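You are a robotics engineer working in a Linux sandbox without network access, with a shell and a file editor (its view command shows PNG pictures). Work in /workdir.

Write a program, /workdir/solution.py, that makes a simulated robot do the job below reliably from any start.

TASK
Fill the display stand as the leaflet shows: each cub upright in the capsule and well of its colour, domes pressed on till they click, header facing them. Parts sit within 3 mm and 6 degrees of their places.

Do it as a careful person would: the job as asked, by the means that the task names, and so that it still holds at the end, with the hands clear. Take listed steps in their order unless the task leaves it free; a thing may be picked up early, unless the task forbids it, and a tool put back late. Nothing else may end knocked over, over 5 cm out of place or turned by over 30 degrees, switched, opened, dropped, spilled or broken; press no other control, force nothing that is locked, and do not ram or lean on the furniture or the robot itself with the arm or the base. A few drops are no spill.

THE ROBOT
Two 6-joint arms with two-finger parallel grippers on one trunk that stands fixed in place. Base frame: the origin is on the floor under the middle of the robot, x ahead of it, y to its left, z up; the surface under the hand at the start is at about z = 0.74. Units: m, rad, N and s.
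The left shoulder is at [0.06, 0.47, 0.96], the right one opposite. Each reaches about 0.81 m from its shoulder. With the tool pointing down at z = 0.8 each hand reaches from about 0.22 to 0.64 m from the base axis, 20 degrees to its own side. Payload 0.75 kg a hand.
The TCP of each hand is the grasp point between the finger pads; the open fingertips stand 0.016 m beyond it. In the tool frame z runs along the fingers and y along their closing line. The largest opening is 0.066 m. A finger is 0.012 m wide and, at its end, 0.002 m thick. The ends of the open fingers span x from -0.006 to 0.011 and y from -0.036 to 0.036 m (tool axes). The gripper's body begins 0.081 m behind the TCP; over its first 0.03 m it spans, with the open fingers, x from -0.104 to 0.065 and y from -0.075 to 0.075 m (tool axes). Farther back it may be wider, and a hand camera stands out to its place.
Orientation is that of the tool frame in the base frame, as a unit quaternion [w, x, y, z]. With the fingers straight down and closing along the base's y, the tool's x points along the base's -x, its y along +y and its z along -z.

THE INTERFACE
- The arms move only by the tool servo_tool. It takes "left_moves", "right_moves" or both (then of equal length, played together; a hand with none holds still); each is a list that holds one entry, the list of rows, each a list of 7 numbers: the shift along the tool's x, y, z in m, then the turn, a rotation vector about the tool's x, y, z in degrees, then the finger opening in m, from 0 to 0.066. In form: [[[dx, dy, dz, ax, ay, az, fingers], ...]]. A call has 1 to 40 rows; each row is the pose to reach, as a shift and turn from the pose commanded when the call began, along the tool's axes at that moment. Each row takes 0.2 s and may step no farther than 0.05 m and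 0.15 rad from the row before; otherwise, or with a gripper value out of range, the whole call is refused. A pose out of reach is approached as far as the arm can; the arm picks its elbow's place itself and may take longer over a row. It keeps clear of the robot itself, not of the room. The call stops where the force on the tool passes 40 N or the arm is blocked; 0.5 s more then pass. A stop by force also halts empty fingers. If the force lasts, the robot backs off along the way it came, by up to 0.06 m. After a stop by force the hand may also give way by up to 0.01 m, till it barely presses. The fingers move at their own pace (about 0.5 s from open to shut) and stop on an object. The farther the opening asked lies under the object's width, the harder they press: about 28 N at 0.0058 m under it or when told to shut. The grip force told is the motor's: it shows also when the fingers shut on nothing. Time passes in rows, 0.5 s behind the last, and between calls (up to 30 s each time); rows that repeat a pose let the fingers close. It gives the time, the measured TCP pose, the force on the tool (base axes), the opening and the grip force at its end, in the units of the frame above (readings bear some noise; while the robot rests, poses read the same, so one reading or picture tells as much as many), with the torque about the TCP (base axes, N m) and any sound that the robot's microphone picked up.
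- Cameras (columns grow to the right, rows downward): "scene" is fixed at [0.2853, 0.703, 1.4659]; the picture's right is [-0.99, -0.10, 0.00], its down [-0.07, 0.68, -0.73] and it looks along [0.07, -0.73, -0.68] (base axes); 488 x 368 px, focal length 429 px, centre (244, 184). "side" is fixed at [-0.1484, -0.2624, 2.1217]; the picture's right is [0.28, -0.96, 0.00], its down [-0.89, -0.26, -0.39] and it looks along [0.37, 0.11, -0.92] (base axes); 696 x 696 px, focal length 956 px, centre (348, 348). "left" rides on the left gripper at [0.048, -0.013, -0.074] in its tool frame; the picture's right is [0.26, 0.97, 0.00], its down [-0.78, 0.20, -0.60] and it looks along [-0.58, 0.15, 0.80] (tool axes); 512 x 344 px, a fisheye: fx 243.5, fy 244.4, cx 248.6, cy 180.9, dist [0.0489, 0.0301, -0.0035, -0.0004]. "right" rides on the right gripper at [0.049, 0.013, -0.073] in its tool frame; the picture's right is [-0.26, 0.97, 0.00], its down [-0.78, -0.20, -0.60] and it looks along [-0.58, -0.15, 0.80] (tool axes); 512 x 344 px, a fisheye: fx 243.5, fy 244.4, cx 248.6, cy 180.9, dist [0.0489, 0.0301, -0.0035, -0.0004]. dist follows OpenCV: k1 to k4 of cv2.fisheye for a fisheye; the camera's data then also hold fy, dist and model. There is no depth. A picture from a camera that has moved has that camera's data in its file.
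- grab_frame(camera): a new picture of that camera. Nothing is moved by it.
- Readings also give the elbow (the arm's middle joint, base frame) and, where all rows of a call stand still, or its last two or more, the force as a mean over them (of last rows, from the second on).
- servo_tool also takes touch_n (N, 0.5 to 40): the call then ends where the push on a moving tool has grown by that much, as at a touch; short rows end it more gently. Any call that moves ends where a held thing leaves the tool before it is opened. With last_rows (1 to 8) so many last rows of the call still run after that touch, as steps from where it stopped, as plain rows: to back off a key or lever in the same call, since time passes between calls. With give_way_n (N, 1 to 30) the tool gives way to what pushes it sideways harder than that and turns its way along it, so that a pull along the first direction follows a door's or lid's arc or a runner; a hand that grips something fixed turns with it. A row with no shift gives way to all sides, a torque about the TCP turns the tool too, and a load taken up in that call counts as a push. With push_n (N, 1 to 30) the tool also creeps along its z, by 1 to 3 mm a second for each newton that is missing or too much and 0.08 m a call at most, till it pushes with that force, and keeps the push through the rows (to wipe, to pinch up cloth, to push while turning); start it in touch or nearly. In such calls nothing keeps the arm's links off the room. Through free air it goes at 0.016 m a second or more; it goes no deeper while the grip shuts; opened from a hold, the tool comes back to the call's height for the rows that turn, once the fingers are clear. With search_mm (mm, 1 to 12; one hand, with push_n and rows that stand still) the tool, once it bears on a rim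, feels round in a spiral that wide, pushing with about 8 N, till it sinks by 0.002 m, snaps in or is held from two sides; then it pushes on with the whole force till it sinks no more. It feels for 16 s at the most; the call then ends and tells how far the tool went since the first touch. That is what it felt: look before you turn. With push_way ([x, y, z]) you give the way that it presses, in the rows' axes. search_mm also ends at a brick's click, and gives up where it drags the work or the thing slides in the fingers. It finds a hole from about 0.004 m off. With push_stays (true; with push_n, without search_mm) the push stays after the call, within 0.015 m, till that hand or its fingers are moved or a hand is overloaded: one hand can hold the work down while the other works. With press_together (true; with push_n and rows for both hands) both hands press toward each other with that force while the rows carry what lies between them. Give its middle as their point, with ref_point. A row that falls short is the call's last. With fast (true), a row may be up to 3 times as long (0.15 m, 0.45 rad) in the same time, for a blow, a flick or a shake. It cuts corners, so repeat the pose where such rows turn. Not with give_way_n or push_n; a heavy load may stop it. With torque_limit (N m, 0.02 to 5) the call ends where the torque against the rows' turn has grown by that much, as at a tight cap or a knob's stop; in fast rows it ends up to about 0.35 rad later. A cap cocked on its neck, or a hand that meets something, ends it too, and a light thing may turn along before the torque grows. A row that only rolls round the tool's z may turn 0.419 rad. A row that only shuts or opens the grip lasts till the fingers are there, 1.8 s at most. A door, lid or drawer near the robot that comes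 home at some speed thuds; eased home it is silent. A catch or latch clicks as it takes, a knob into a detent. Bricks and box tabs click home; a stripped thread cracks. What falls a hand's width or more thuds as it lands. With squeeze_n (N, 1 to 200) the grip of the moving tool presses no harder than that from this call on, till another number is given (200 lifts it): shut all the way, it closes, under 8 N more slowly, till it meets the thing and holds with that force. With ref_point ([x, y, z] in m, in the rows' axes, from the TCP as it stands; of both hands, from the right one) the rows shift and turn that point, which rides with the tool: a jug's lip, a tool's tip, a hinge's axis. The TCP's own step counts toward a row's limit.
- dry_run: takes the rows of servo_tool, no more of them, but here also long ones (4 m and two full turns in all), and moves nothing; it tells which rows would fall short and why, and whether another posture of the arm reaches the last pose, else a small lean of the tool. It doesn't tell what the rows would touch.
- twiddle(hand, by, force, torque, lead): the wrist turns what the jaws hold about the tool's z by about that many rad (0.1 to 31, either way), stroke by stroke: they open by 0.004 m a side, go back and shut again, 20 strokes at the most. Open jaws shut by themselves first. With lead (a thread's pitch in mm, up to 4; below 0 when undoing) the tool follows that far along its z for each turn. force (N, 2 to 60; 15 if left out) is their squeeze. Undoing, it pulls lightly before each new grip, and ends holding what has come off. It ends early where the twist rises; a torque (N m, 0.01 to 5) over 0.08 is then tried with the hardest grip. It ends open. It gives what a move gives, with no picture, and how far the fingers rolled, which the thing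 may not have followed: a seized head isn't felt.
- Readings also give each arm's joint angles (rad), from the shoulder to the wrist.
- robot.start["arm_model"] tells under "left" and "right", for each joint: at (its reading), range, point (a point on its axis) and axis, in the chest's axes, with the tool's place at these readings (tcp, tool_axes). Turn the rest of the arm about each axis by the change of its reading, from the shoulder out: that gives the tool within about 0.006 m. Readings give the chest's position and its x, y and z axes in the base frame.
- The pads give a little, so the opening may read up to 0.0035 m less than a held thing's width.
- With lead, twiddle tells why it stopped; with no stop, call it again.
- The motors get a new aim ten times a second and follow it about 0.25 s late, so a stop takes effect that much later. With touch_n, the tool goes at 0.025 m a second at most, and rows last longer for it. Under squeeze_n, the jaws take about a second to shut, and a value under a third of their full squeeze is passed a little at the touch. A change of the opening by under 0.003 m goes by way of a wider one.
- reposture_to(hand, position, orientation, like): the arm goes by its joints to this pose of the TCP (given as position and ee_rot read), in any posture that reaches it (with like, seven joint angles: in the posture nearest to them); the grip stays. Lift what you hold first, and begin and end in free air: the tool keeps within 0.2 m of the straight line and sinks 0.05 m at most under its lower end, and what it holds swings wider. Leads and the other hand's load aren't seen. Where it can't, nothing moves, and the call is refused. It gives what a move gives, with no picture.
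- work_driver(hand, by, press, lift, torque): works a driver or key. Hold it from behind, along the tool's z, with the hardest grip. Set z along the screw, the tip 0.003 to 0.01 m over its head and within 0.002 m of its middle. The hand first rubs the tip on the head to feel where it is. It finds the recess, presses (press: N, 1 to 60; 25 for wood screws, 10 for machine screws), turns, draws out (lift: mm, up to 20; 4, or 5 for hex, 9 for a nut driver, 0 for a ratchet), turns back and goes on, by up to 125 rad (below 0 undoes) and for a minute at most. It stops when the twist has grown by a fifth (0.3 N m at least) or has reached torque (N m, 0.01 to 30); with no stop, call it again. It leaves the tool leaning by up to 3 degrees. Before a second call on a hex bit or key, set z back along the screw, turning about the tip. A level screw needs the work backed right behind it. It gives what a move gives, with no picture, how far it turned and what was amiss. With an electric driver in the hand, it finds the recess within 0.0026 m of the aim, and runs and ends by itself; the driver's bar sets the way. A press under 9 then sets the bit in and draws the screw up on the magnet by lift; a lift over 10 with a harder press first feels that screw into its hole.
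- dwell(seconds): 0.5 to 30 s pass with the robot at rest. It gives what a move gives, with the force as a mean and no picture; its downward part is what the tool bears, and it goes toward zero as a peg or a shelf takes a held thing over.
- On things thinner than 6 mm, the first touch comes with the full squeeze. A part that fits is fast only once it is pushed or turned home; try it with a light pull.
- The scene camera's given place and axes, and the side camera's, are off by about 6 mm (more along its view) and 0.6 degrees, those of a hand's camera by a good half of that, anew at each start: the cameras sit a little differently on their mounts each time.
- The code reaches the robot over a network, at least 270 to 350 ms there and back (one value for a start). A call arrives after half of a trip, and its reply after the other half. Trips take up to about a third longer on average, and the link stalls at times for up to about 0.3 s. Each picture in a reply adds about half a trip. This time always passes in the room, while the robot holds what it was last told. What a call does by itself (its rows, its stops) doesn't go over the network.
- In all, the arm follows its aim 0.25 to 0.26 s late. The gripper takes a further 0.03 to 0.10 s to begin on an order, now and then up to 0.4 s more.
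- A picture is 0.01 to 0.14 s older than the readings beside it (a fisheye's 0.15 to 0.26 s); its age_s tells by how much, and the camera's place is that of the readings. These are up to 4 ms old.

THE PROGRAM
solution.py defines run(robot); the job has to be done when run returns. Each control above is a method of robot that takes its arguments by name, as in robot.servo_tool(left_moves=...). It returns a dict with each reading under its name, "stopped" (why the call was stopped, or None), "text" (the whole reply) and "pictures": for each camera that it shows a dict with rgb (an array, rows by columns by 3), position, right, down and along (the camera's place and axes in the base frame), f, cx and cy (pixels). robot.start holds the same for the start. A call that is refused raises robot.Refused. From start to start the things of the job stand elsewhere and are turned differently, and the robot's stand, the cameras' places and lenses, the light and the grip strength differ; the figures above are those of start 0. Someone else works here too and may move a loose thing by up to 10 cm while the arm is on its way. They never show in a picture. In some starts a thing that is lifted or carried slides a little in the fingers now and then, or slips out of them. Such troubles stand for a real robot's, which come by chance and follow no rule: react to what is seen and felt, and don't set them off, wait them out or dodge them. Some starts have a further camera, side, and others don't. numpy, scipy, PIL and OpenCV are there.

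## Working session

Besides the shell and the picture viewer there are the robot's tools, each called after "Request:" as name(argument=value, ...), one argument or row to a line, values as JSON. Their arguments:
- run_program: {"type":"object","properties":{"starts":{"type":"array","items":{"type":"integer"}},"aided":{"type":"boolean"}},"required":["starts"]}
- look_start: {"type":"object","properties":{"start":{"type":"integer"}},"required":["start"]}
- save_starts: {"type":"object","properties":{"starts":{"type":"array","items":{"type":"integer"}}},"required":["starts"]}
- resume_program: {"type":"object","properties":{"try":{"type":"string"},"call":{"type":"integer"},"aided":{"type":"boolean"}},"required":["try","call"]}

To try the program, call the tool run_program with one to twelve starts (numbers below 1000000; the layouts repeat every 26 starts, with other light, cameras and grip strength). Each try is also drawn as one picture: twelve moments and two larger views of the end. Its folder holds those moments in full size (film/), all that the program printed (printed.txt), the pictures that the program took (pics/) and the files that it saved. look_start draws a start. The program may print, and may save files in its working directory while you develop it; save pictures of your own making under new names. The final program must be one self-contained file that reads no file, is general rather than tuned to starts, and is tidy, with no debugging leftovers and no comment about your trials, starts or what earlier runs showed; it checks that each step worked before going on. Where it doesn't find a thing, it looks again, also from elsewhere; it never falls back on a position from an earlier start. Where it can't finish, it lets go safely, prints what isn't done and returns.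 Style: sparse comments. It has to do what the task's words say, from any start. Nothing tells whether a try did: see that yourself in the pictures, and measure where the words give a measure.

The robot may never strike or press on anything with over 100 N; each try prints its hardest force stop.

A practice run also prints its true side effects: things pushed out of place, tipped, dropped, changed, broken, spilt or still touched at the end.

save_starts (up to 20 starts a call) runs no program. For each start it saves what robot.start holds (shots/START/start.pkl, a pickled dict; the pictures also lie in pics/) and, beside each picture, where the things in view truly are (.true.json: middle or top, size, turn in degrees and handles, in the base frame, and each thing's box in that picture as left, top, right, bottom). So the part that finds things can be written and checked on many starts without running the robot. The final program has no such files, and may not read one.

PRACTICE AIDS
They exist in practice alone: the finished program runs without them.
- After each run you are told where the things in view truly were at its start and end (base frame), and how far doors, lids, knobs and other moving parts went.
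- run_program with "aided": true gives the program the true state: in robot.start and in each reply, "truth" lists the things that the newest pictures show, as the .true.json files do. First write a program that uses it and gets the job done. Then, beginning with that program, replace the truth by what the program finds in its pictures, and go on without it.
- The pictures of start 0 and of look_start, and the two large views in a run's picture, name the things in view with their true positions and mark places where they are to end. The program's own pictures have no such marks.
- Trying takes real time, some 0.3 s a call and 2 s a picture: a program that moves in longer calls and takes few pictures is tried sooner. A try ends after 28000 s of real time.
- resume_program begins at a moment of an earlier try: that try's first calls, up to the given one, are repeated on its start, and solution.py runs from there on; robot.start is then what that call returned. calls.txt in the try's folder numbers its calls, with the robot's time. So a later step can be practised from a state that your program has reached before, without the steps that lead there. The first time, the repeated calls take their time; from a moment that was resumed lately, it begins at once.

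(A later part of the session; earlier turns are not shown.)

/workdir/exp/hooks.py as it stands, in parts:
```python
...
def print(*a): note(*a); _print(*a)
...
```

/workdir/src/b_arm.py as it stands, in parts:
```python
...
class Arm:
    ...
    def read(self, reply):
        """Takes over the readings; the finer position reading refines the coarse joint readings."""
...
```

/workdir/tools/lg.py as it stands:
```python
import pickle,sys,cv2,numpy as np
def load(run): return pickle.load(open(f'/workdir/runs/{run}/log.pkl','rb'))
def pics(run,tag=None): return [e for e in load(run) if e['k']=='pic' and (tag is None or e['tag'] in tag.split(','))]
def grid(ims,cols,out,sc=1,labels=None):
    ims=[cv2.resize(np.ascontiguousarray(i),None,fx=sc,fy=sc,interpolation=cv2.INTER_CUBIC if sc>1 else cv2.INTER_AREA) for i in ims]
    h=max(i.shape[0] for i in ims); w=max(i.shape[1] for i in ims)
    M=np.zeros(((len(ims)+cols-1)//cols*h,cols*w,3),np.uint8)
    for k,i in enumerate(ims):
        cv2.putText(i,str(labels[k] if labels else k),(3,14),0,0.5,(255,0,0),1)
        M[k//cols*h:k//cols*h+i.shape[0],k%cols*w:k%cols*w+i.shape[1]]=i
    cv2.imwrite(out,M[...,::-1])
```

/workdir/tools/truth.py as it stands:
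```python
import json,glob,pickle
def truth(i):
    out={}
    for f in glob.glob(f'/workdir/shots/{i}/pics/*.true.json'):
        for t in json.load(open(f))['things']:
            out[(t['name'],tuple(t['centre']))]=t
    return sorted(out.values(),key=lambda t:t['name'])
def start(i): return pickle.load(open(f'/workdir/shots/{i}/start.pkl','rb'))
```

```bash
cd /workdir; cat src/h_scene.py; cat exp/hooks.py exp/e11.py
```

```text
# ---------------------------------------------------------------- what is where

LEAST_SCORE = {"stand": 0.45, "insert": 0.65, "card": 0.62, "cup tray": 0.5, "cub tray": 0.55, "leaflet": 0.55,
               "cup": 0.7, "cub": 0.4, "dome": 0.7}
# The share of a thing's edges that fit when its pose is beyond doubt, and below which it isn't there.
SURE = {"stand": 0.6, "insert": 0.6, "cup": 0.6, "cub": 0.74, "dome": 0.5, "card": 0.65}
LEAST_SHARE = {"stand": 0.35, "insert": 0.4, "cup": 0.35, "cub": 0.5, "dome": 0.33, "card": 0.35}
RESTING, ASKEW = prior((10, 10, 3), (0.7, 0.7, 9)), prior((10, 10, 5), (12, 12, 12))
# How freely a part sits in the hand, in mm and degrees along the tool's axes, and the angles it may swing by.
# A dome's outline says nothing of its tilt.
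IN_HAND = {"insert": ((3, 1.5, 2), (0.7, 3, 0.7), range(-8, 9, 4)), "cup": ((3, 1.5, 2), (3, 4, 3), range(-30, 31, 10)),
           "cub": ((3, 1.5, 2), (3, 4, 3), range(-30, 31, 10)), "dome": ((3, 1.5, 2), (0.1, 0.1, 0.1), [0]),
           "card": ((4, 0.2, 4), (0.1, 4, 0.1), range(-20, 21, 4))}
# Heights of the seats over the insert's underside.
SEAT = {"cup": 0.006, "cub": 0.010, "dome": 0.0245}


class Scene:
    def __init__(self):
        self.stand, self.insert, self.card, self.holder = map(Thing, ("stand", "insert", "card", "holder"))
        self.cups, self.cubs, self.domes = ([Thing(kind, colour) for colour in COLOURS] for kind in SEAT)
        self.trays, self.leaflet = [Thing("cup tray"), Thing("cub tray")], Thing("leaflet")
        self.parts = [self.insert, *self.cups, *self.cubs, *self.domes, self.card]
        self.things = [self.stand, *self.parts, self.holder, *self.trays, self.leaflet]
        self.stand.mounted = True

    def place_of(self, thing):
        """Where a part belongs, in the stand's frame."""
        if thing is self.card:
            return pose((0, 0.036, 0.008))
        recess = pose((0, -0.0112, 0.008))
        return recess if thing is self.insert else shifted(recess, well(thing.colour) + SEAT[thing.kind] * UP)

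    def goal_of(self, thing):
        return self.stand.T @ self.place_of(thing)

    def floor(self, point):
        """The height of the table or tray under a point."""
        inside = [room_beside(point, tray.footprint()) < 0 for tray in self.trays if tray.T is not None]
        return TABLE + 0.004 * np.any(inside)

    def free_cells(self, thing):
        """The cells that no other thing takes up and where this one has not been looked for in vain."""
        free = (CELLS[..., 0] > 0.55) if thing is self.leaflet else (CELLS[..., 0] > 0.17)
        under = [*self.trays, self.holder] + self.display * (thing.kind == "cub" and self.insert.mounted)
        for other in self.things:
            if other.T is not None and other is not thing and other not in under:
                room = 0.11 if thing is self.leaflet else 0.012
                free = free & (room_beside(CELLS, other.footprint())[..., 0] > room * (not thing.kind.endswith("tray")))
        for point in thing.absent:
            free = free & (norm(CELLS - point[:2], axis=-1) > 0.025)
        return free

    def find(self, views, things, near=None):
        """Places things by pictures, the clearest of each kind first. Those that don't show are left without a pose."""
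        allowed = True if near is None else norm(CELLS - near[:2], axis=-1) < 0.18
        for kind in LEAST_SCORE:
            wanted = [thing for thing in things if thing.kind == kind]
            chart = Chart(views, self.card if wanted and kind in CLOUDS and self.card.T is not None else None)
            for thing in wanted:
                thing.T = None
            while wanted:
                matches = [(*chart.match(thing, allowed & self.free_cells(thing)), thing) for thing in wanted]
                score, T, thing = max(matches, key=lambda match: match[0])
                wanted.remove(thing)
                if score > LEAST_SCORE[kind]:
                    thing.T = shifted(T, (self.floor(T[:3, 3]) - TABLE) * (kind in CLOUDS) * UP)
        if self.stand in things and self.stand.T is not None:
            views = sorted(views, key=lambda view: norm(view.pose[:3, 3] - self.stand.T[:3, 3]))
            views = [view for view in views if in_view(view, self.stand) > 0.7][:5]
            self.stand.T = max(turned(self.stand.T, (0, 180)),
                               key=lambda T: sum(sight(view, stand_edges, T)[1] for view in views))
        if self.card in things and self.card.T is not None:
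            self.holder.T = shifted(self.card.T, -0.006 * UP)

    def shape_of(self, things):
        """The edges of things that nothing hides, as one body in the frame of the first."""
        T = things[0].T
        solid = [thing for thing in self.things if thing.T is not None and thing.kind != "dome"]
        blocks = [np.concatenate([other.blocks() for other in solid if other is not thing] + [TRUNK]) for thing in things]

        def shape(eye):
            edges = []
            for thing, others in zip(things, blocks):
                relative = inv(T) @ thing.T
                for edge in thing.edges(apply(inv(relative), eye)):
                    edges.append(edge.only(~hidden(apply(thing.T, edge.points), apply(T, eye), others)).moved(relative))
            return joined(edges)

        return shape

    def measure(self, things, view, weights, poses=None, span=0.0, plane=LEVEL):
        """Fits things, as one body, to a picture, beginning at the likeliest of some poses of the first.
        Returns that thing's pose and the share of the edges that fit."""
        shape, poses, fits = self.shape_of(things), [things[0].T] if poses is None else poses, []
        for start in (search(view, shape, poses, span, plane) if span else poses)[:1 + min(len(poses) // 6, 5)]:
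            no_spin = np.r_[0, 0, 0, start[:3, 2]] * 500 * (things[0].kind in ROUND)
            fits.append(fit([view], [shape], [start], [np.vstack([weights, no_spin])])[0][:2])
        return max(fits, key=lambda result: result[1])

    def guesses(self, thing, known):
        """Ever wider guesses at how a loose thing lies: poses, and how firmly to keep to them."""
        seat = self.goal_of(thing)
        at_seat = norm((thing.middle() - seat[:3, 3])[:2]) < 0.025
        floor = seat[2, 3] if at_seat else self.floor(thing.middle())
        turns = [0] if known or thing.kind in ROUND else range(0, 360, 15) if thing.kind == "cub" else range(-6, 7, 3)
        if tilt_of(thing.T) < 3 * DEG:
            for lift in (0, 0.006, -0.006):
                yield turned(thing.resting(rz(yaw_of(thing.T)), floor + lift), turns), RESTING
        yield turned(thing.T, [0] if thing.kind in ROUND else (-6, 0, 6)), ASKEW
        if thing.kind in CLOUDS and not known and at_seat:
            yield [seat @ pose(0.002 * UP, turn(tilt * DEG * way) @ rz(spin * DEG)) for tilt in (16, 32, 48)
                   for way in around(12) for spin in ((-30, 0, 30) if thing.kind == "cub" else [0])], ASKEW
        elif thing.kind in CLOUDS and not known:
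            spins = range(0, 360, 45) if thing.kind == "cub" else [0]
            tilts = (0, 85) if thing.kind == "cub" else (0, 25, 60, 95, 135, 180)
            yield [thing.resting(rz(yaw * DEG) @ ry(tilt * DEG) @ rz(spin * DEG), floor) for tilt in tilts
                   for yaw in range(0, 360, 20) for spin in (spins if tilt else [0])], ASKEW

    def see_loose(self, thing, view, known=False):
        """Measures a thing near where it is thought, or known, to be. False if it isn't there."""
        best = (None, LEAST_SHARE[thing.kind] - 0.05)
        for poses, weights in self.guesses(thing, known):
            T, share = self.measure([thing], view, weights, poses, 0.006 if known else 0.018)
            best = (T, share) if share > best[1] + 0.05 else best
            if share > SURE[thing.kind] or thing.kind == "dome" and share > LEAST_SHARE["dome"]:
                break
        if best[0] is not None:
            thing.T = best[0]
        return best[0] is not None

    def see_card(self, view):
        """Measures the card from its front or back. False if it isn't there."""
        T, share = self.measure([self.card], view, prior((10, 10, 5), (4, 4, 8)), turned(self.card.T, (-6, 0, 6)), 0.018)
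        if share > LEAST_SHARE["card"]:
            self.card.T = T
        return share > LEAST_SHARE["card"]

    @property
    def display(self):
        return [member for member in (self.stand, self.insert, *self.cups) if member.mounted]

    def move_display(self, T):
        change = T @ inv(self.stand.T)
        for thing in self.things:
            if thing.mounted:
                thing.T = change @ thing.T

    def see_display(self, view, doubt, thing=None):
        """Measures the stand and what is mounted on it, lastly the cup that a thing goes into.
        doubt is how many mm off it may be. False if it isn't there."""
        T, share = self.measure(self.display, view, prior((doubt, doubt, min(doubt, 5)), (1, 1, doubt / 2)),
                                turned(levelled(self.stand.T), np.array([-1, 0, 1]) * doubt / 8), 0.0012 * doubt)
        if share < LEAST_SHARE["stand"]:
            return False
        if thing is self.card:
            # Over the card, a camera looks along the stand and can't tell how far that way it lies.
            T = T @ pose((apply(inv(T), self.stand.T[:3, 3])[0], 0, 0))
        self.move_display(T)
        if thing and thing.kind in ("cub", "dome"):
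            cup = self.cups[COLOURS.index(thing.colour)]
            T, share = self.measure([cup], view, prior((0.7, 0.7, 0.4), (0.1, 0.1, 0.1)))
            if share > LEAST_SHARE["cup"]:
                self.move_display(shifted(self.stand.T, T[:3, 3] - cup.T[:3, 3]))
        return True

    def register(self, view, things):
        """Corrects a picture's place by things in it. False if they don't show."""
        T, share = self.measure(things, view, prior((10, 10, 6), (1, 1, 2)), span=0.018)
        if share > LEAST_SHARE[things[0].kind]:
            view.correction = things[0].T @ inv(T)
        return share > LEAST_SHARE[things[0].kind]

    def see_against_display(self, thing, views, weights):
        """Measures a long part and the display together, in pictures from two sides. False if they don't show."""
        (stand, share, _), (T, own_share, _) = fit(
            views, [self.shape_of(self.display), self.shape_of([thing])], [levelled(self.stand.T), thing.T],
            [prior((5, 5, 5), (0.4, 0.4, 2)), weights])
        if share < LEAST_SHARE["stand"] or own_share < LEAST_SHARE[thing.kind]:
            return False
        self.move_display(stand)
        thing.T = T
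        return True

    def error_of(self, thing, views):
        """How far a part is off its seat: mm sideways and in height, degrees of tilt and of turn. None if it isn't there."""
        thing.T = self.goal_of(thing)
        if len(views) > 1:
            self.register(views[1], self.display)
            weights = prior((4, 4, 4), (2, 2, 2))
            if thing is self.card:
                weights = prior((1, 0.2, 4), (0.7, 2, 0.1), thing.T[:3, :3])
                stuck = [thing.T @ pose(z * UP, ry(a * DEG)) for z in np.arange(0, 0.03, 0.006) for a in (0, -3, 3, -7, 7)]
                thing.T, _ = self.measure([thing], views[1], weights, stuck, 0.0015, thing.T[:3, [0, 2]].T)
            seen = self.see_against_display(thing, views, weights)
        else:
            poses = turned(thing.T, range(0, 360, 10) if thing.kind == "cub" else [0])
            thing.T, share = self.measure([thing], views[0], prior((2, 2, 1.5), (5, 5, 12)), poses, 0.003)
            seen = share > LEAST_SHARE[thing.kind]
        error = apart(thing.T, self.goal_of(thing))
        middle = 1000 * (thing.middle() - thing.middle(self.goal_of(thing)))
        return np.array([norm(middle[:2]), max(middle[2], 0), norm(error[3:5]) / DEG, error[5] / DEG]) if seen else None

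    def see_held(self, arm, view):
        """Measures how a thing sits between the fingers, where it may have slid. False if it can't be made out."""
        thing, hand = arm.held, arm.tcp
        shifts, turns, slides = IN_HAND[thing.kind]
        weights = prior(shifts, turns, hand[:3, :3])
        span, plane = 0.0075, LEVEL
        if thing is self.card:
            thing.T, span, plane = hand @ squared(thing.in_hand), 0.018, hand[:3, [0, 2]].T
        T, share = self.measure([thing], view, weights)
        if share < SURE[thing.kind]:
            pad = pose((0.003, 0, 0.013))
            slid = [hand @ pad @ pose((0, 0, z), ry(angle * DEG)) @ inv(hand @ pad) @ thing.T
                    for z in (0, 0.004) for angle in slides]
            T, share = max((T, share), self.measure([thing], view, weights / 1.5, slid, span, plane),
                           key=lambda result: result[1] + 0.1 * (result[0] is T))
        if share > LEAST_SHARE[thing.kind]:
            thing.T, thing.in_hand = T, inv(hand) @ T
        return share > LEAST_SHARE[thing.kind]


import pickle,time,traceback,sys
LOG=[]
class Spy:
    def __init__(s,robot): s.robot=robot; s.Refused=robot.Refused; s.start=robot.start; s.n=0; s.truth=robot.start.get('truth'); s.t=0
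    def __getattr__(s,name):
        def call(**k):
            if s.n>1400 or time.process_time()>900: raise RuntimeError('cap')
            o=getattr(s.robot,name)(**k); s.n+=1; s.t=o.get('time',s.t)
            if o.get('truth'): s.truth=o['truth']
            who=[f.name for f in traceback.extract_stack()[:-1] if f.name not in('send','nudge','<lambda>','look','run','<module>')][-3:]
            if name=='grab_frame':
                s.pic=o
                if k['camera']=='scene': LOG.append(dict(k='scene',n=s.n,pic=o['pictures']['scene'],truth=o.get('truth')))
            else:
                extra=[l for l in o['text'].split('\n') if not l.startswith(('time','left_','right_','chest'))]
                LOG.append(dict(k='call',n=s.n,name=name,who=who,opt={a:b for a,b in k.items() if 'moves' not in a},o={a:b for a,b in o.items() if a not in('pictures','truth')}))
            return o
        return call
def _state(job): return [(t.kind,t.colour,None if t.T is None else t.T.copy(),t.mounted) for t in job.scene.things]
_look=Job.look
def look(self,arm):
    v=_look(self,arm); o=self.robot.pic
    LOG.append(dict(k='pic',n=self.robot.n,h=arm.side,cam=arm.side,q=arm.motor,off=arm.offset.copy(),tag=[f.name for f in traceback.extract_stack()[:-1] if f.name not in('<lambda>',)][-1],pic=o['pictures'][arm.side],g=arm.gap,truth=o.get('truth'),state=_state(self),held=self.scene.things.index(arm.held) if arm.held else None))
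    v.n=self.robot.n
    return v
Job.look=look
_measure=Scene.measure
def measure(self,things,views,*a,**k):
    T0=things[0].T.copy(); r=_measure(self,things,views,*a,**k)
    LOG.append(dict(k='fit',n=getattr(views,"n",0),who=traceback.extract_stack()[-2].name,what=str(things[0]),i=self.things.index(things[0]),T0=T0,T=r[0],share=r[1],rest=r[2:]))
    return r
Scene.measure=measure
_steer=Arm.steer
def steer(self,goal,*a,**k):
    r=_steer(self,goal,*a,**k); d,w=self.miss(goal)
    LOG.append(dict(k='steer',n=self.robot.n,h=self.side,d=d,w=w,ok=r,gap=self.gap,who=traceback.extract_stack()[-2].name))
    return r
Arm.steer=steer
_glide=Arm.glide
def glide(self,goal,*a):
    n=self.robot.n; _glide(self,goal,*a); d,w=self.miss(goal)
    LOG.append(dict(k='glide',n=self.robot.n,h=self.side,d=d,w=w,tries=self.robot.n-n,who=traceback.extract_stack()[-2].name,what=str(self.held)))
Arm.glide=glide
_sink=Arm.sink
def sink(self,goal):
    d0=self.miss(goal)[0]; _sink(self,goal); d,w=self.miss(goal)
    LOG.append(dict(k='sink',n=self.robot.n,h=self.side,d0=d0,d=d,w=w,what=str(self.held)))
Arm.sink=sink
np.set_printoptions(precision=1,suppress=True)
def note(*a): LOG.append(dict(k='note',text=' '.join(map(str,a))))
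_print=print
def print(*a): note(*a); _print(*a)
def logged(main,robot):
    LOG.append(dict(k='start',start=robot.start)); t0=time.process_time(); spy=Spy(robot)
    try: main(spy)
    except Exception: print('\n'.join(l for l in traceback.format_exc().split('\n') if not l.startswith('    '))[-400:])
    finally:
        _print('calls',spy.n,'cpu %.0f'%(time.process_time()-t0),'t',spy.t,'MB',__import__('resource').getrusage(0).ru_maxrss//1024); pickle.dump(LOG,open('log.pkl','wb'))
_send=Arm.send
def send(self,*a,**k):
    before=self.motor; r=_send(self,*a,**k)
    LOG.append(dict(k='send',n=self.robot.n,h=self.side,c=self.ik(self.command),q=self.motor,q0=before,ok=r,who=[f.name for f in traceback.extract_stack()[:-1]][-3:]))
    return r
Arm.send=send
_sad=Scene.see_against_display
def sad(self,thing,views,w):
    r=_sad(self,thing,views,w)
    for v in views:
        for t in (self.stand,thing):
            LOG.append(dict(k='fit',n=v.n,who='joint',what=str(t)+' J',i=self.things.index(t),T0=t.T,T=inv(v.correction)@t.T,share=float(r),rest=()))
    return r
Scene.see_against_display=sad
_run=run
def run(robot): logged(_run,robot)
```

```bash
cd /workdir; cat tools/story.py tools/flow.py tools/calls.py; python3 tools/sum.py 032_start12 | head -40
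```

```text
# story.py RUN from to "true name" index: at each picture, believed and true place of a thing, and the fits' shares
exec(open('/workdir/tools/lib.py').read())
L=load(sys.argv[1]); a,b=map(int,sys.argv[2:4]); F={}; i=int(sys.argv[5]); n=0; K=Scene().things[i]
for g in L:
    if g['k']=='fit': F.setdefault(g['n'],[]).append(g)
get=lambda e,n:([t for t in e['truth'] or [] if t['name']==n]+[None])[0]
for e in L:
    n=e.get('n',n)
    if not a<=n<=b: continue
    if e['k']=='pic' and e['tag']!='survey':
        s=e['state'][i][2]; t=get(e,sys.argv[4])
        print(e['n'],e['h'][0],e['tag'],'-' if s is None else '%.0f %.0f %.0f y%.0f'%(*K.middle(s)*1000,yaw_of(s)/DEG),'|',t and '%.0f %.0f %.0f y%.0f t%.0f'%(*np.array(t['centre'])*1000,t['yaw'],t['tilt']),' '.join('%s:%.2f'%(g['what'].split()[-1][:3] if g['who']!='joint' else 'J',g['share']) for g in F.get(e['n'],[]))[:70])
    if e['k']=='note': print(e['text'])
# flow.py RUN from to: who made the calls, run-length coded
exec(open('/workdir/tools/lib.py').read())
L=load(sys.argv[1]); a,b=map(int,sys.argv[2:4]); out=[]; n=0
for e in L:
    n=e.get('n',n)
    if not a<=n<=b: continue
    w=None
    if e['k']=='send': w=e['h'][0]+':'+[x for x in e['who'] if x not in('steer','settle','descend','unload','follow','grip','nudge','<lambda>')+()][-1] if any(x not in('steer','settle','descend','unload','follow','grip','nudge') for x in e['who']) else None
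    if e['k']=='note': w='"'+e['text'][:50]+'"'
    if w and (not out or out[-1][1]!=w): out.append((n,w))
print(' '.join('%d %s'%o for o in out))
# calls.py RUN from to: the hand's pose at each call, relative to the first
exec(open('/workdir/tools/lib.py').read())
run=[r.split('/')[-1] for r in glob.glob('/workdir/runs/'+sys.argv[1]+'*')][0]; L=load(run); lo,hi=int(sys.argv[2]),int(sys.argv[3]); A={h:Arm(Fake(L[0]['start']),h) for h in('left','right')}; T0={}
f=lambda v:' '.join('%5.1f'%x for x in v)
for e in L:
    if not lo<=e.get('n',-1)<=hi: continue
    if e['k']=='call': o=e['o']
    if e['k']=='send':
        a=A[e['h']]; T=a.fk(e['q']); T0.setdefault(e['h'],T); d=apart(T,T0[e['h']]); c=apart(a.fk(e['c']),T)
        print(e['n'],e['h'][0],e['who'][-1][:6].ljust(6),f(d[:3]*1000),'|',f(d[3:]/DEG),'| cmd',f(c[:3]*1000),'| gap %.1f'%(o[e['h']+'_finger_gap']*1000),'F',' '.join('%.0f'%x for x in o[e['h']+'_force']),o.get('heard') or '',(o.get('stopped') or '')[:40])
    if e['k']=='pic' and len(sys.argv)>4:
        print('   ',e['n'],' '.join('%s %.0f %.0f %.0f y%.0f t%d'%(t['name'][-4:],*np.array(t['centre'])*1000,t['yaw'],t['tilt']) for t in e['truth'] if any(t['name'].startswith(w) for w in sys.argv[4:]) and norm(np.subtract(t['centre'],A[e['h']].fk(e['q'])[:3,3]))<(0.2 if 'card' in t['name'] else .06)))
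== 032_start12
   118 the insert would not go into its seat
   122 STOP ['travel', 'follow'] stopped in row 15 (right hand): the force on the tool passed its limit at 40 N (the readings are from after th
   294 the pink cub went out of sight
   362 the pink cub could not be made out
   440 the pink cub could not be made out
   518 the pink cub could not be made out
   596 the pink cub could not be made out
   674 the pink cub could not be made out
   752 the pink cub could not be made out
   829 the pink cub could not be made out
   829 the pink cub could not be put in place
   830 not done: pink cub, blue cub, yellow cub, pink dome, blue dome, yellow dome, card
```

```bash
cd /workdir; python3 tools/flow.py 032_start12 60 150; python3 tools/story.py 032_start12 60 150 "insert" 1; python3 tools/calls.py 032_start12 85 124
```

```text
60 r:glide 64 r:sink 69 r:lower 72 r:put_in 73 r:glide 77 r:sink 82 r:lower 85 r:put_in 86 r:glide 98 r:sink 103 r:lower 106 r:put_in 107 r:glide 110 r:sink 115 r:lower 118 r:put_in 118 "the insert would not go into its seat" 119 r:rise 122 r:travel 127 r:set_down 130 r:release 131 r:rise 133 l:travel 134 r:travel 136 r:pick 140 r:take 141 r:rise 145 r:travel 146 l:travel 149 r:glide
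62 r see_both 411 -62 770 y-108 | None ins:0.83 J:1.00 J:1.00
63 l see_both 411 -62 770 y-108 | None ins:0.52 sta:0.76 J:1.00 J:1.00
66 r see_both 410 -62 759 y-107 | None ins:0.82 J:1.00 J:1.00
67 l see_both 410 -62 759 y-107 | None ins:0.58 sta:0.72 J:1.00 J:1.00
70 r see_both 413 -60 759 y-107 | None ins:0.82 J:1.00 J:1.00
71 l see_both 413 -60 759 y-107 | None ins:0.57 sta:0.68 J:1.00 J:1.00
75 r see_both 416 -62 769 y-107 | None ins:0.82 J:1.00 J:1.00
76 l see_both 416 -62 769 y-107 | None ins:0.51 sta:0.75 J:1.00 J:1.00
79 r see_both 413 -60 758 y-107 | None ins:0.83 J:1.00 J:1.00
80 l see_both 413 -60 758 y-107 | None ins:0.56 sta:0.71 J:1.00 J:1.00
83 r see_both 414 -59 759 y-107 | None ins:0.82 J:1.00 J:1.00
84 l see_both 414 -59 759 y-107 | None ins:0.57 sta:0.69 J:1.00 J:1.00
89 r see_both 417 -61 768 y-107 | None ins:0.84 J:1.00 J:1.00
90 l see_both 417 -61 768 y-107 | None ins:0.51 sta:0.74 J:1.00 J:1.00
92 r see_both 418 -61 768 y-107 | None ins:0.83 J:1.00 J:1.00
93 l see_both 418 -61 768 y-107 | None ins:0.51 sta:0.76 J:1.00 J:1.00
96 r see_both 417 -61 770 y-108 | None ins:0.83 J:1.00 J:1.00
97 l see_both 417 -61 770 y-108 | None ins:0.51 sta:0.75 J:1.00 J:1.00
100 r see_both 419 -58 763 y-107 | None ins:0.84 J:1.00 J:1.00
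101 l see_both 419 -58 763 y-107 | None ins:0.51 sta:0.69 J:1.00 J:1.00
104 r see_both 419 -58 763 y-107 | None ins:0.82 J:1.00 J:1.00
105 l see_both 419 -58 763 y-107 | None ins:0.50 sta:0.70 J:1.00 J:1.00
108 r see_both 414 -59 770 y-107 | None ins:0.83 J:1.00 J:1.00
109 l see_both 414 -59 770 y-107 | None ins:0.51 sta:0.76 J:1.00 J:1.00
112 r see_both 412 -60 759 y-107 | None ins:0.84 J:1.00 J:1.00
113 l see_both 412 -60 759 y-107 | None ins:0.56 sta:0.74 J:1.00 J:1.00
116 r see_both 415 -58 759 y-106 | None ins:0.83 J:1.00 J:1.00
117 l see_both 415 -58 759 y-106 | None ins:0.54 sta:0.68 J:1.00 J:1.00
the insert would not go into its seat
126 r set_down 311 -88 794 y79 | None ins:0.84
135 r approach 311 -74 748 y80 | None ins:0.95
137 r pick 310 -75 750 y80 | None ins:0.89
143 r pick 311 -74 794 y80 | None ins:0.81
147 r see_both 411 -62 827 y-106 | None ins:0.80 J:1.00 J:1.00
148 l see_both 411 -62 827 y-106 | None ins:0.68 sta:0.81 J:1.00 J:1.00
150 r see_both 416 -58 781 y-107 | None ins:0.83 J:1.00 J:1.00
85 r steer    0.0   0.0   0.0 |   0.0   0.0   0.0 | cmd   2.3   6.1  16.6 | gap 53.2 F -1 -1 -7  
86 r glide    0.7  -2.6   1.8 |   0.1  -0.5   0.1 | cmd  -6.0   1.3  -4.5 | gap 53.2 F 2 1 2  
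87 r glide    2.7  -2.3   0.5 |  -0.1  -0.4  -0.2 | cmd  -7.6   1.1  -3.5 | gap 53.2 F 2 1 4  
88 r glide    2.0  -2.5   0.6 |  -0.2  -0.6   0.1 | cmd  -7.3   1.0  -3.5 | gap 53.2 F 1 0 4  
91 r glide    2.6  -2.8   3.1 |  -0.5  -0.1  -0.7 | cmd  -7.4   1.5  -3.4 | gap 53.2 F 2 2 4  
94 r glide    0.5  -1.8   4.0 |  -0.2   0.7  -1.1 | cmd  -6.3   0.9  -3.6 | gap 53.2 F 3 2 2  
95 r glide    2.1  -2.4   4.9 |  -0.3   0.5  -1.3 | cmd  -7.5   1.3  -4.6 | gap 53.2 F 2 1 4  
98 r nudge    3.9  -0.1  -2.3 |   0.4  -0.2  -1.1 | cmd  -9.3  -1.0 -13.3 | gap 53.2 F -4 -4 13  
99 r unload   4.1  -0.1  -2.1 |   0.5  -0.2  -1.1 | cmd  -2.3   2.8   5.2 | gap 53.2 F 5 6 -0  
102 r steer    3.8  -0.2  -2.4 |   1.1  -1.1  -1.3 | cmd -10.2   1.3  -2.5 | gap 53.2 F 8 7 3  
103 r unload   3.9  -0.3  -2.3 |   1.1  -1.2  -1.3 | cmd  -2.3   2.8   5.1 | gap 53.2 F 0 1 -2  
106 r steer    3.5  -0.6   3.6 |  -0.0  -0.1  -1.1 | cmd   2.0   6.1  16.7 | gap 53.2 F -1 -1 -7  
107 r glide   -0.2  -1.5   5.0 |   1.3   0.9  -0.4 | cmd  -6.9   0.9  -3.5 | gap 53.2 F 3 1 4  
110 r nudge   -0.7  -1.6  -6.6 |   1.2   1.1  -0.5 | cmd  -6.4   1.0  -6.0 | gap 53.2 F -5 -6 6  
111 r unload  -1.6  -1.9  -6.2 |   1.0   1.3  -0.4 | cmd  -0.5   2.7   6.0 | gap 53.2 F -1 -0 -2  
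114 r steer    0.4  -0.3  -6.8 |   2.5   0.3  -0.0 | cmd  -1.4  -7.4  -8.4 | gap 53.2 F 4 3 7  
115 r unload   0.5  -0.5  -6.5 |   2.7   0.3  -0.2 | cmd  -0.5   2.7   5.8 | gap 53.2 F 4 4 -2  
118 r steer    0.7  -0.7   4.2 |   1.9   1.1   0.3 | cmd   3.4   5.7  15.0 | gap 53.2 F -1 -0 -7  
119 r steer    1.2  -0.4  17.4 |   2.1   0.9   0.1 | cmd   2.5   3.6  14.7 | gap 53.2 F 1 2 -6  
120 r steer    1.4  -0.4  26.6 |   2.2   0.6   0.4 | cmd   1.5   3.3  12.4 | gap 53.2 F 2 1 -6  
122 r follow -97.8 -27.5  25.6 |  -3.3  -0.1 -173.5 | cmd   0.0   0.0  -0.0 | gap 53.2 F 3 8 -0  stopped in row 15 (right hand): the forc
123 r grip   -97.8 -27.4  25.5 |  -3.3  -0.0 -173.4 | cmd  -0.0  -0.1   0.1 | gap 53.2 F 4 5 -0  
124 r nudge  -100.4 -32.2  35.9 |  -4.4  -1.8 -173.8 | cmd   2.6   4.7   9.7 | gap 53.2 F 2 4 -7  
```

```bash
cd /workdir; cat tools/lib.py; python3 - <<'E'
exec(open('/workdir/tools/lib.py').read())
L=load('032_start12')
for e in L:
    if e['k']=='pic' and e['n']==63:
        for t in e['truth']: print({k:v for k,v in t.items() if k in('name','centre','yaw','tilt')})
E
cat tools/reboth.py
```

```text
import glob,sys,pickle
sys.path.insert(0,'/workdir/tools')
for _f in sorted(glob.glob('/workdir/src/*.py')): exec(compile(open(_f).read(),_f,'exec'))
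from lg import load,pics,grid
from truth import truth,start
np.set_printoptions(precision=3,suppress=True,linewidth=200)
class Fake:
    def __init__(s,st): s.start=st
def tT(t,z=None): return flat(t['centre'][0],t['centre'][1],np.radians(t['yaw']),t['foot_top_z'][0] if z is None else z)
def views(run,tags=None):
    i=int(run.split('start')[1]); st=start(i); arms={}; out=[]
    for s in('left','right'):
        A=arms[s]=Arm(Fake(st),s); A.v0=View(st['pictures'][s],A); find_mount(A,[A.v0])
    for e in pics(run,tags):
        A=arms[e['h']]; A.motor=A.ik(camera_pose(e['pic'])@inv(A.given_mount)); A.gap=e['g']; v=View(e['pic'],A,A.v0.white); v.tag=e['tag']; v.truth=e['truth']; v.raw=e['pic']['rgb']; out.append(v)
    return arms,out
def show(v,sc=2):
    return cv2.resize(np.clip(v.rgb*170,0,255).astype(np.uint8),None,fx=sc,fy=sc,interpolation=cv2.INTER_CUBIC)
def dots(im,uv,sc=2,col=(255,0,0),r=1):
    for u in np.reshape(uv,(-1,2)):
        if np.abs(u).max()<5000: cv2.circle(im,tuple(np.round((u+.5)*sc-.5).astype(int).tolist()),r,col,-1)
def tr(i,name): return [t for t in truth(i) if t['name']==name][0]
def calib_truth(run,arms,V,name='well insert',shape=None,sel=None):
    shape=shape or insert_edges
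    i=int(run.split('start')[1]); T0=tT(tr(i,name)); S=[]
    for v in V:
        if sel and v.tag not in sel: continue
        if not v.clear(v.project(apply(T0,np.array([[-.07,0,0],[0,0,0],[.07,0,0]])))).sum()>=2: continue
        T=search([v],shape,T0,0.03,0.002,np.radians([-4,0,4])); T,q,t=fit([v],shape,T,[.05,.05,.02,.1,.1,.2],(6,4,3,2))
        if q>0.6 and len(t[0][0])>120: S.append((v,t[0]))
    for A in arms.values():
        mine=[s for s in S if s[0].arm is A]
        if not mine: continue
        def f(x,sc):
            A.offset=x[:6]; return np.concatenate([softened(misses(v.lens,inv(v.pose)@T0@flat(*x[6:],0),t),sc)/np.sqrt(len(t[0])/10) for v,t in mine]+[x[:6]/.04,x[6:]/[.0003,.0003,.005]])
        x=np.zeros(9)
        for sc in(30,1): x=x+solve(lambda d:f(x+d,sc),9,30)
        f(x,1); print(run,A.side,len(mine),np.degrees(x[:6]),x[6:]*1000,np.round([np.median(abs(misses(v.lens,inv(v.pose)@T0@flat(*x[6:],0),t))) for v,t in mine],1))
def ortho(v,T,xr,yr,res,ax=(0,1),c=0):
    a,b=np.meshgrid(np.arange(xr[0],xr[1],res),np.arange(yr[1],yr[0],-res)); P=np.full(a.shape+(3,),float(c)); P[...,ax[0]]=a; P[...,ax[1]]=b
    return sample(v.rgb,v.project(apply(T,P)),cv2.INTER_CUBIC)
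def views(run,tags=None):
    L=load(run); i=int(run.split('start')[1]); st=L[0]['start'] if L[0]['k']=='start' else start(i); arms={}; out=[]
    for s in('left','right'):
        A=arms[s]=Arm(Fake(st),s); A.v0=View(st['pictures'][s],A); find_mount(A,[A.v0])
    for e in L:
        if e['k']!='pic' or (tags and e['tag'] not in tags.split(',')): continue
        if e.get('cam') in('scene','side'): v=View(e['pic'])
        else:
            A=arms[e['h']]; A.motor=A.ik(camera_pose(e['pic'])@inv(A.given_mount)); A.gap=e['g']; v=View(e['pic'],A,A.v0.white)
        v.tag=e['tag']; v.truth=e['truth']; v.raw=e['pic']['rgb']; out.append(v)
    return arms,out
SURV=['012_start0','012_start24']+['014_start%d'%i for i in(2,11,31,21,22,16)]
SURV+=['015_start18','016_start15']
def surveyed(run):
    """arms, survey views, calibrated from the truth (cached)"""
    import os
    arms,V=views(run,'survey,park'); i=int(run.split('start')[1]); f='/workdir/v/off_%s.pkl'%run
    if not os.path.exists(f):
        calibrate(list(arms.values()),V,[Thing('stand','',tT(tr(i,'display stand'))),Thing('insert','',tT(tr(i,'well insert')))]); pickle.dump([a.offset for a in arms.values()],open(f,'wb'))
    for a,o in zip(arms.values(),pickle.load(open(f,'rb'))): a.offset=o
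    return list(arms.values()),V
def alltruth(run):
    """truth at the start, from the shots and the survey pictures"""
    i=int(run.split('start')[1]); seen={}
    for e in load(run):
        if e['k']=='pic' and e['tag'] not in('survey','park'): break
        for t in (e.get('truth') or (e['start'].get('truth',[]) if e['k']=='start' else [])): seen[t['name'],tuple(t['centre'])]=t
    if i<40:
        for t in truth(i%26): seen.setdefault((t['name'],tuple(t['centre'])),t)
    out=[]
    for t in seen.values():
        if not any(o['name']==t['name'] and norm(np.subtract(o['centre'],t['centre']))<0.02 for o in out): out.append(t)
    return sorted(out,key=lambda t:t['name'])
{'name': 'display stand', 'centre': [0.424, -0.063, 0.759], 'yaw': -107.0, 'tilt': 0}
{'name': 'well insert', 'centre': [0.414, -0.058, 0.767], 'yaw': -107.0, 'tilt': 1}
{'name': 'header card', 'centre': [0.561, 0.215, 0.801], 'yaw': -102.0, 'tilt': 2}
{'name': 'pink capsule cup', 'centre': [0.486, -0.272, 0.755], 'yaw': 101.0, 'tilt': 0}
{'name': 'pink cub', 'centre': [0.286, 0.102, 0.758], 'yaw': -9.0, 'tilt': 0}
{'name': 'blue capsule cup', 'centre': [0.483, -0.355, 0.755], 'yaw': -130.0, 'tilt': 0}
{'name': 'blue cub', 'centre': [0.405, 0.223, 0.762], 'yaw': 75.0, 'tilt': 0}
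{'name': 'yellow capsule cup', 'centre': [0.527, -0.491, 0.751], 'yaw': 160.0, 'tilt': 0}
{'name': 'yellow cub', 'centre': [0.59, 0.051, 0.758], 'yaw': 29.0, 'tilt': 0}
{'name': 'capsule dome', 'centre': [0.334, -0.274, 0.759], 'yaw': 35.0, 'tilt': 0}
{'name': 'capsule dome', 'centre': [0.59, -0.1, 0.755], 'yaw': -68.0, 'tilt': 0}
{'name': 'capsule dome', 'centre': [0.669, -0.422, 0.755], 'yaw': 140.0, 'tilt': 0}
{'name': 'cub tray', 'centre': [0.42, 0.201, 0.748], 'yaw': -106.0, 'tilt': 0}
{'name': 'capsule tray', 'centre': [0.409, -0.337, 0.748], 'yaw': -94.0, 'tilt': 0}
{'name': 'card holder', 'centre': [0.56, 0.216, 0.752], 'yaw': -102.0, 'tilt': 0}
{'name': 'leaflet', 'centre': [0.765, -0.028, 0.873], 'yaw': -87.0, 'tilt': 0}
# reboth.py RUN from to: replays see_both with the card, each time from the logged state (first) or carrying on
exec(open('/workdir/tools/lib.py').read())
np.set_printoptions(precision=2)
import time,os
exec(os.environ.get('X',''))
run=sys.argv[1]; lo,hi=map(int,sys.argv[2:4]); L=load(run); arms,V=views(run); P=[(e,v) for e,v in zip([e for e in L if e['k']=='pic'],V) if e['tag']=='see_both' and lo<=e['n']<=hi]
job=Job.__new__(Job); job.scene=S=Scene(); shares=[]; _m=Scene.measure
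def m(self,things,*a,**k):
    r=_m(self,things,*a,**k)
    if things[0].kind=='card': shares.append(r[1])
    return r
Scene.measure=m; errs=[]; prev=None
for (e,v),(e2,v2) in zip(P,P[1:]):
    if e['held']!=11 or e2['n']!=e['n']+1: continue
    for a,b in((e,v),(e2,v2)): b.arm.offset=a['off']; b.arm.motor=a['q']
    arm=v.arm; fresh=[s for s in L if s['k']=='send' and s['n']<e['n']][-1]['who'][-1]=='follow'
    if fresh or prev is None:
        for t,s in zip(S.things,e['state']): t.T,t.mounted=s[2],bool(s[3])
        S.card.in_hand=inv(arm.tcp)@S.card.T
    prev=e; arm.held=S.card; arm.gap=e['g']; S.card.T=arm.tcp@S.card.in_hand; job.observer=v2.arm; job.look=lambda a:v if a is arm else v2; shares.clear(); t0=time.time()
    try: ok=job.see_both(arm,12 if fresh else 2.5)
    except Trouble: ok='T'
    T={t['name']:t for x in(e,e2) for t in x['truth'] or []}
    d=apply(inv(tT(T['display stand'])@S.place_of(S.card)),np.array(T['header card']['centre']))*1000; c=apply(inv(S.goal_of(S.card)),S.card.middle())*1000; errs.append(c-d)
    if len(sys.argv)>4 or ok is not True: print(e['n'],'*'*fresh,ok,np.array(shares),'err',(c-d).round(1),'%.1fs'%(time.time()-t0))
print(run,len(errs),'median',np.median(errs,0),'rms',np.std(errs,0),'max',np.abs(errs).max(0).round(1))
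if len(sys.argv)>4 and sys.argv[4]=='p':
    ims=[]
    e,v=[(e,v) for e,v in P if e['n']==prev['n']][0]
    for w in(v,job.observer and [x for a,x in P if a['n']==prev['n']+1][0]):
        im=show(w,2); raw=im.copy()
        for things,col in((S.display,(255,0,0)),([S.card],(0,0,255))):
            for ed in S.shape_of(things)(apply(inv(things[0].T),w.pose[:3,3])):
                uv=w.project(apply(things[0].T,ed.points)); dots(im,uv[w.clear(uv)],2,col)
        ims.append(im)
    grid(ims,2,'/workdir/v/a.png',1,['h','o'])
```

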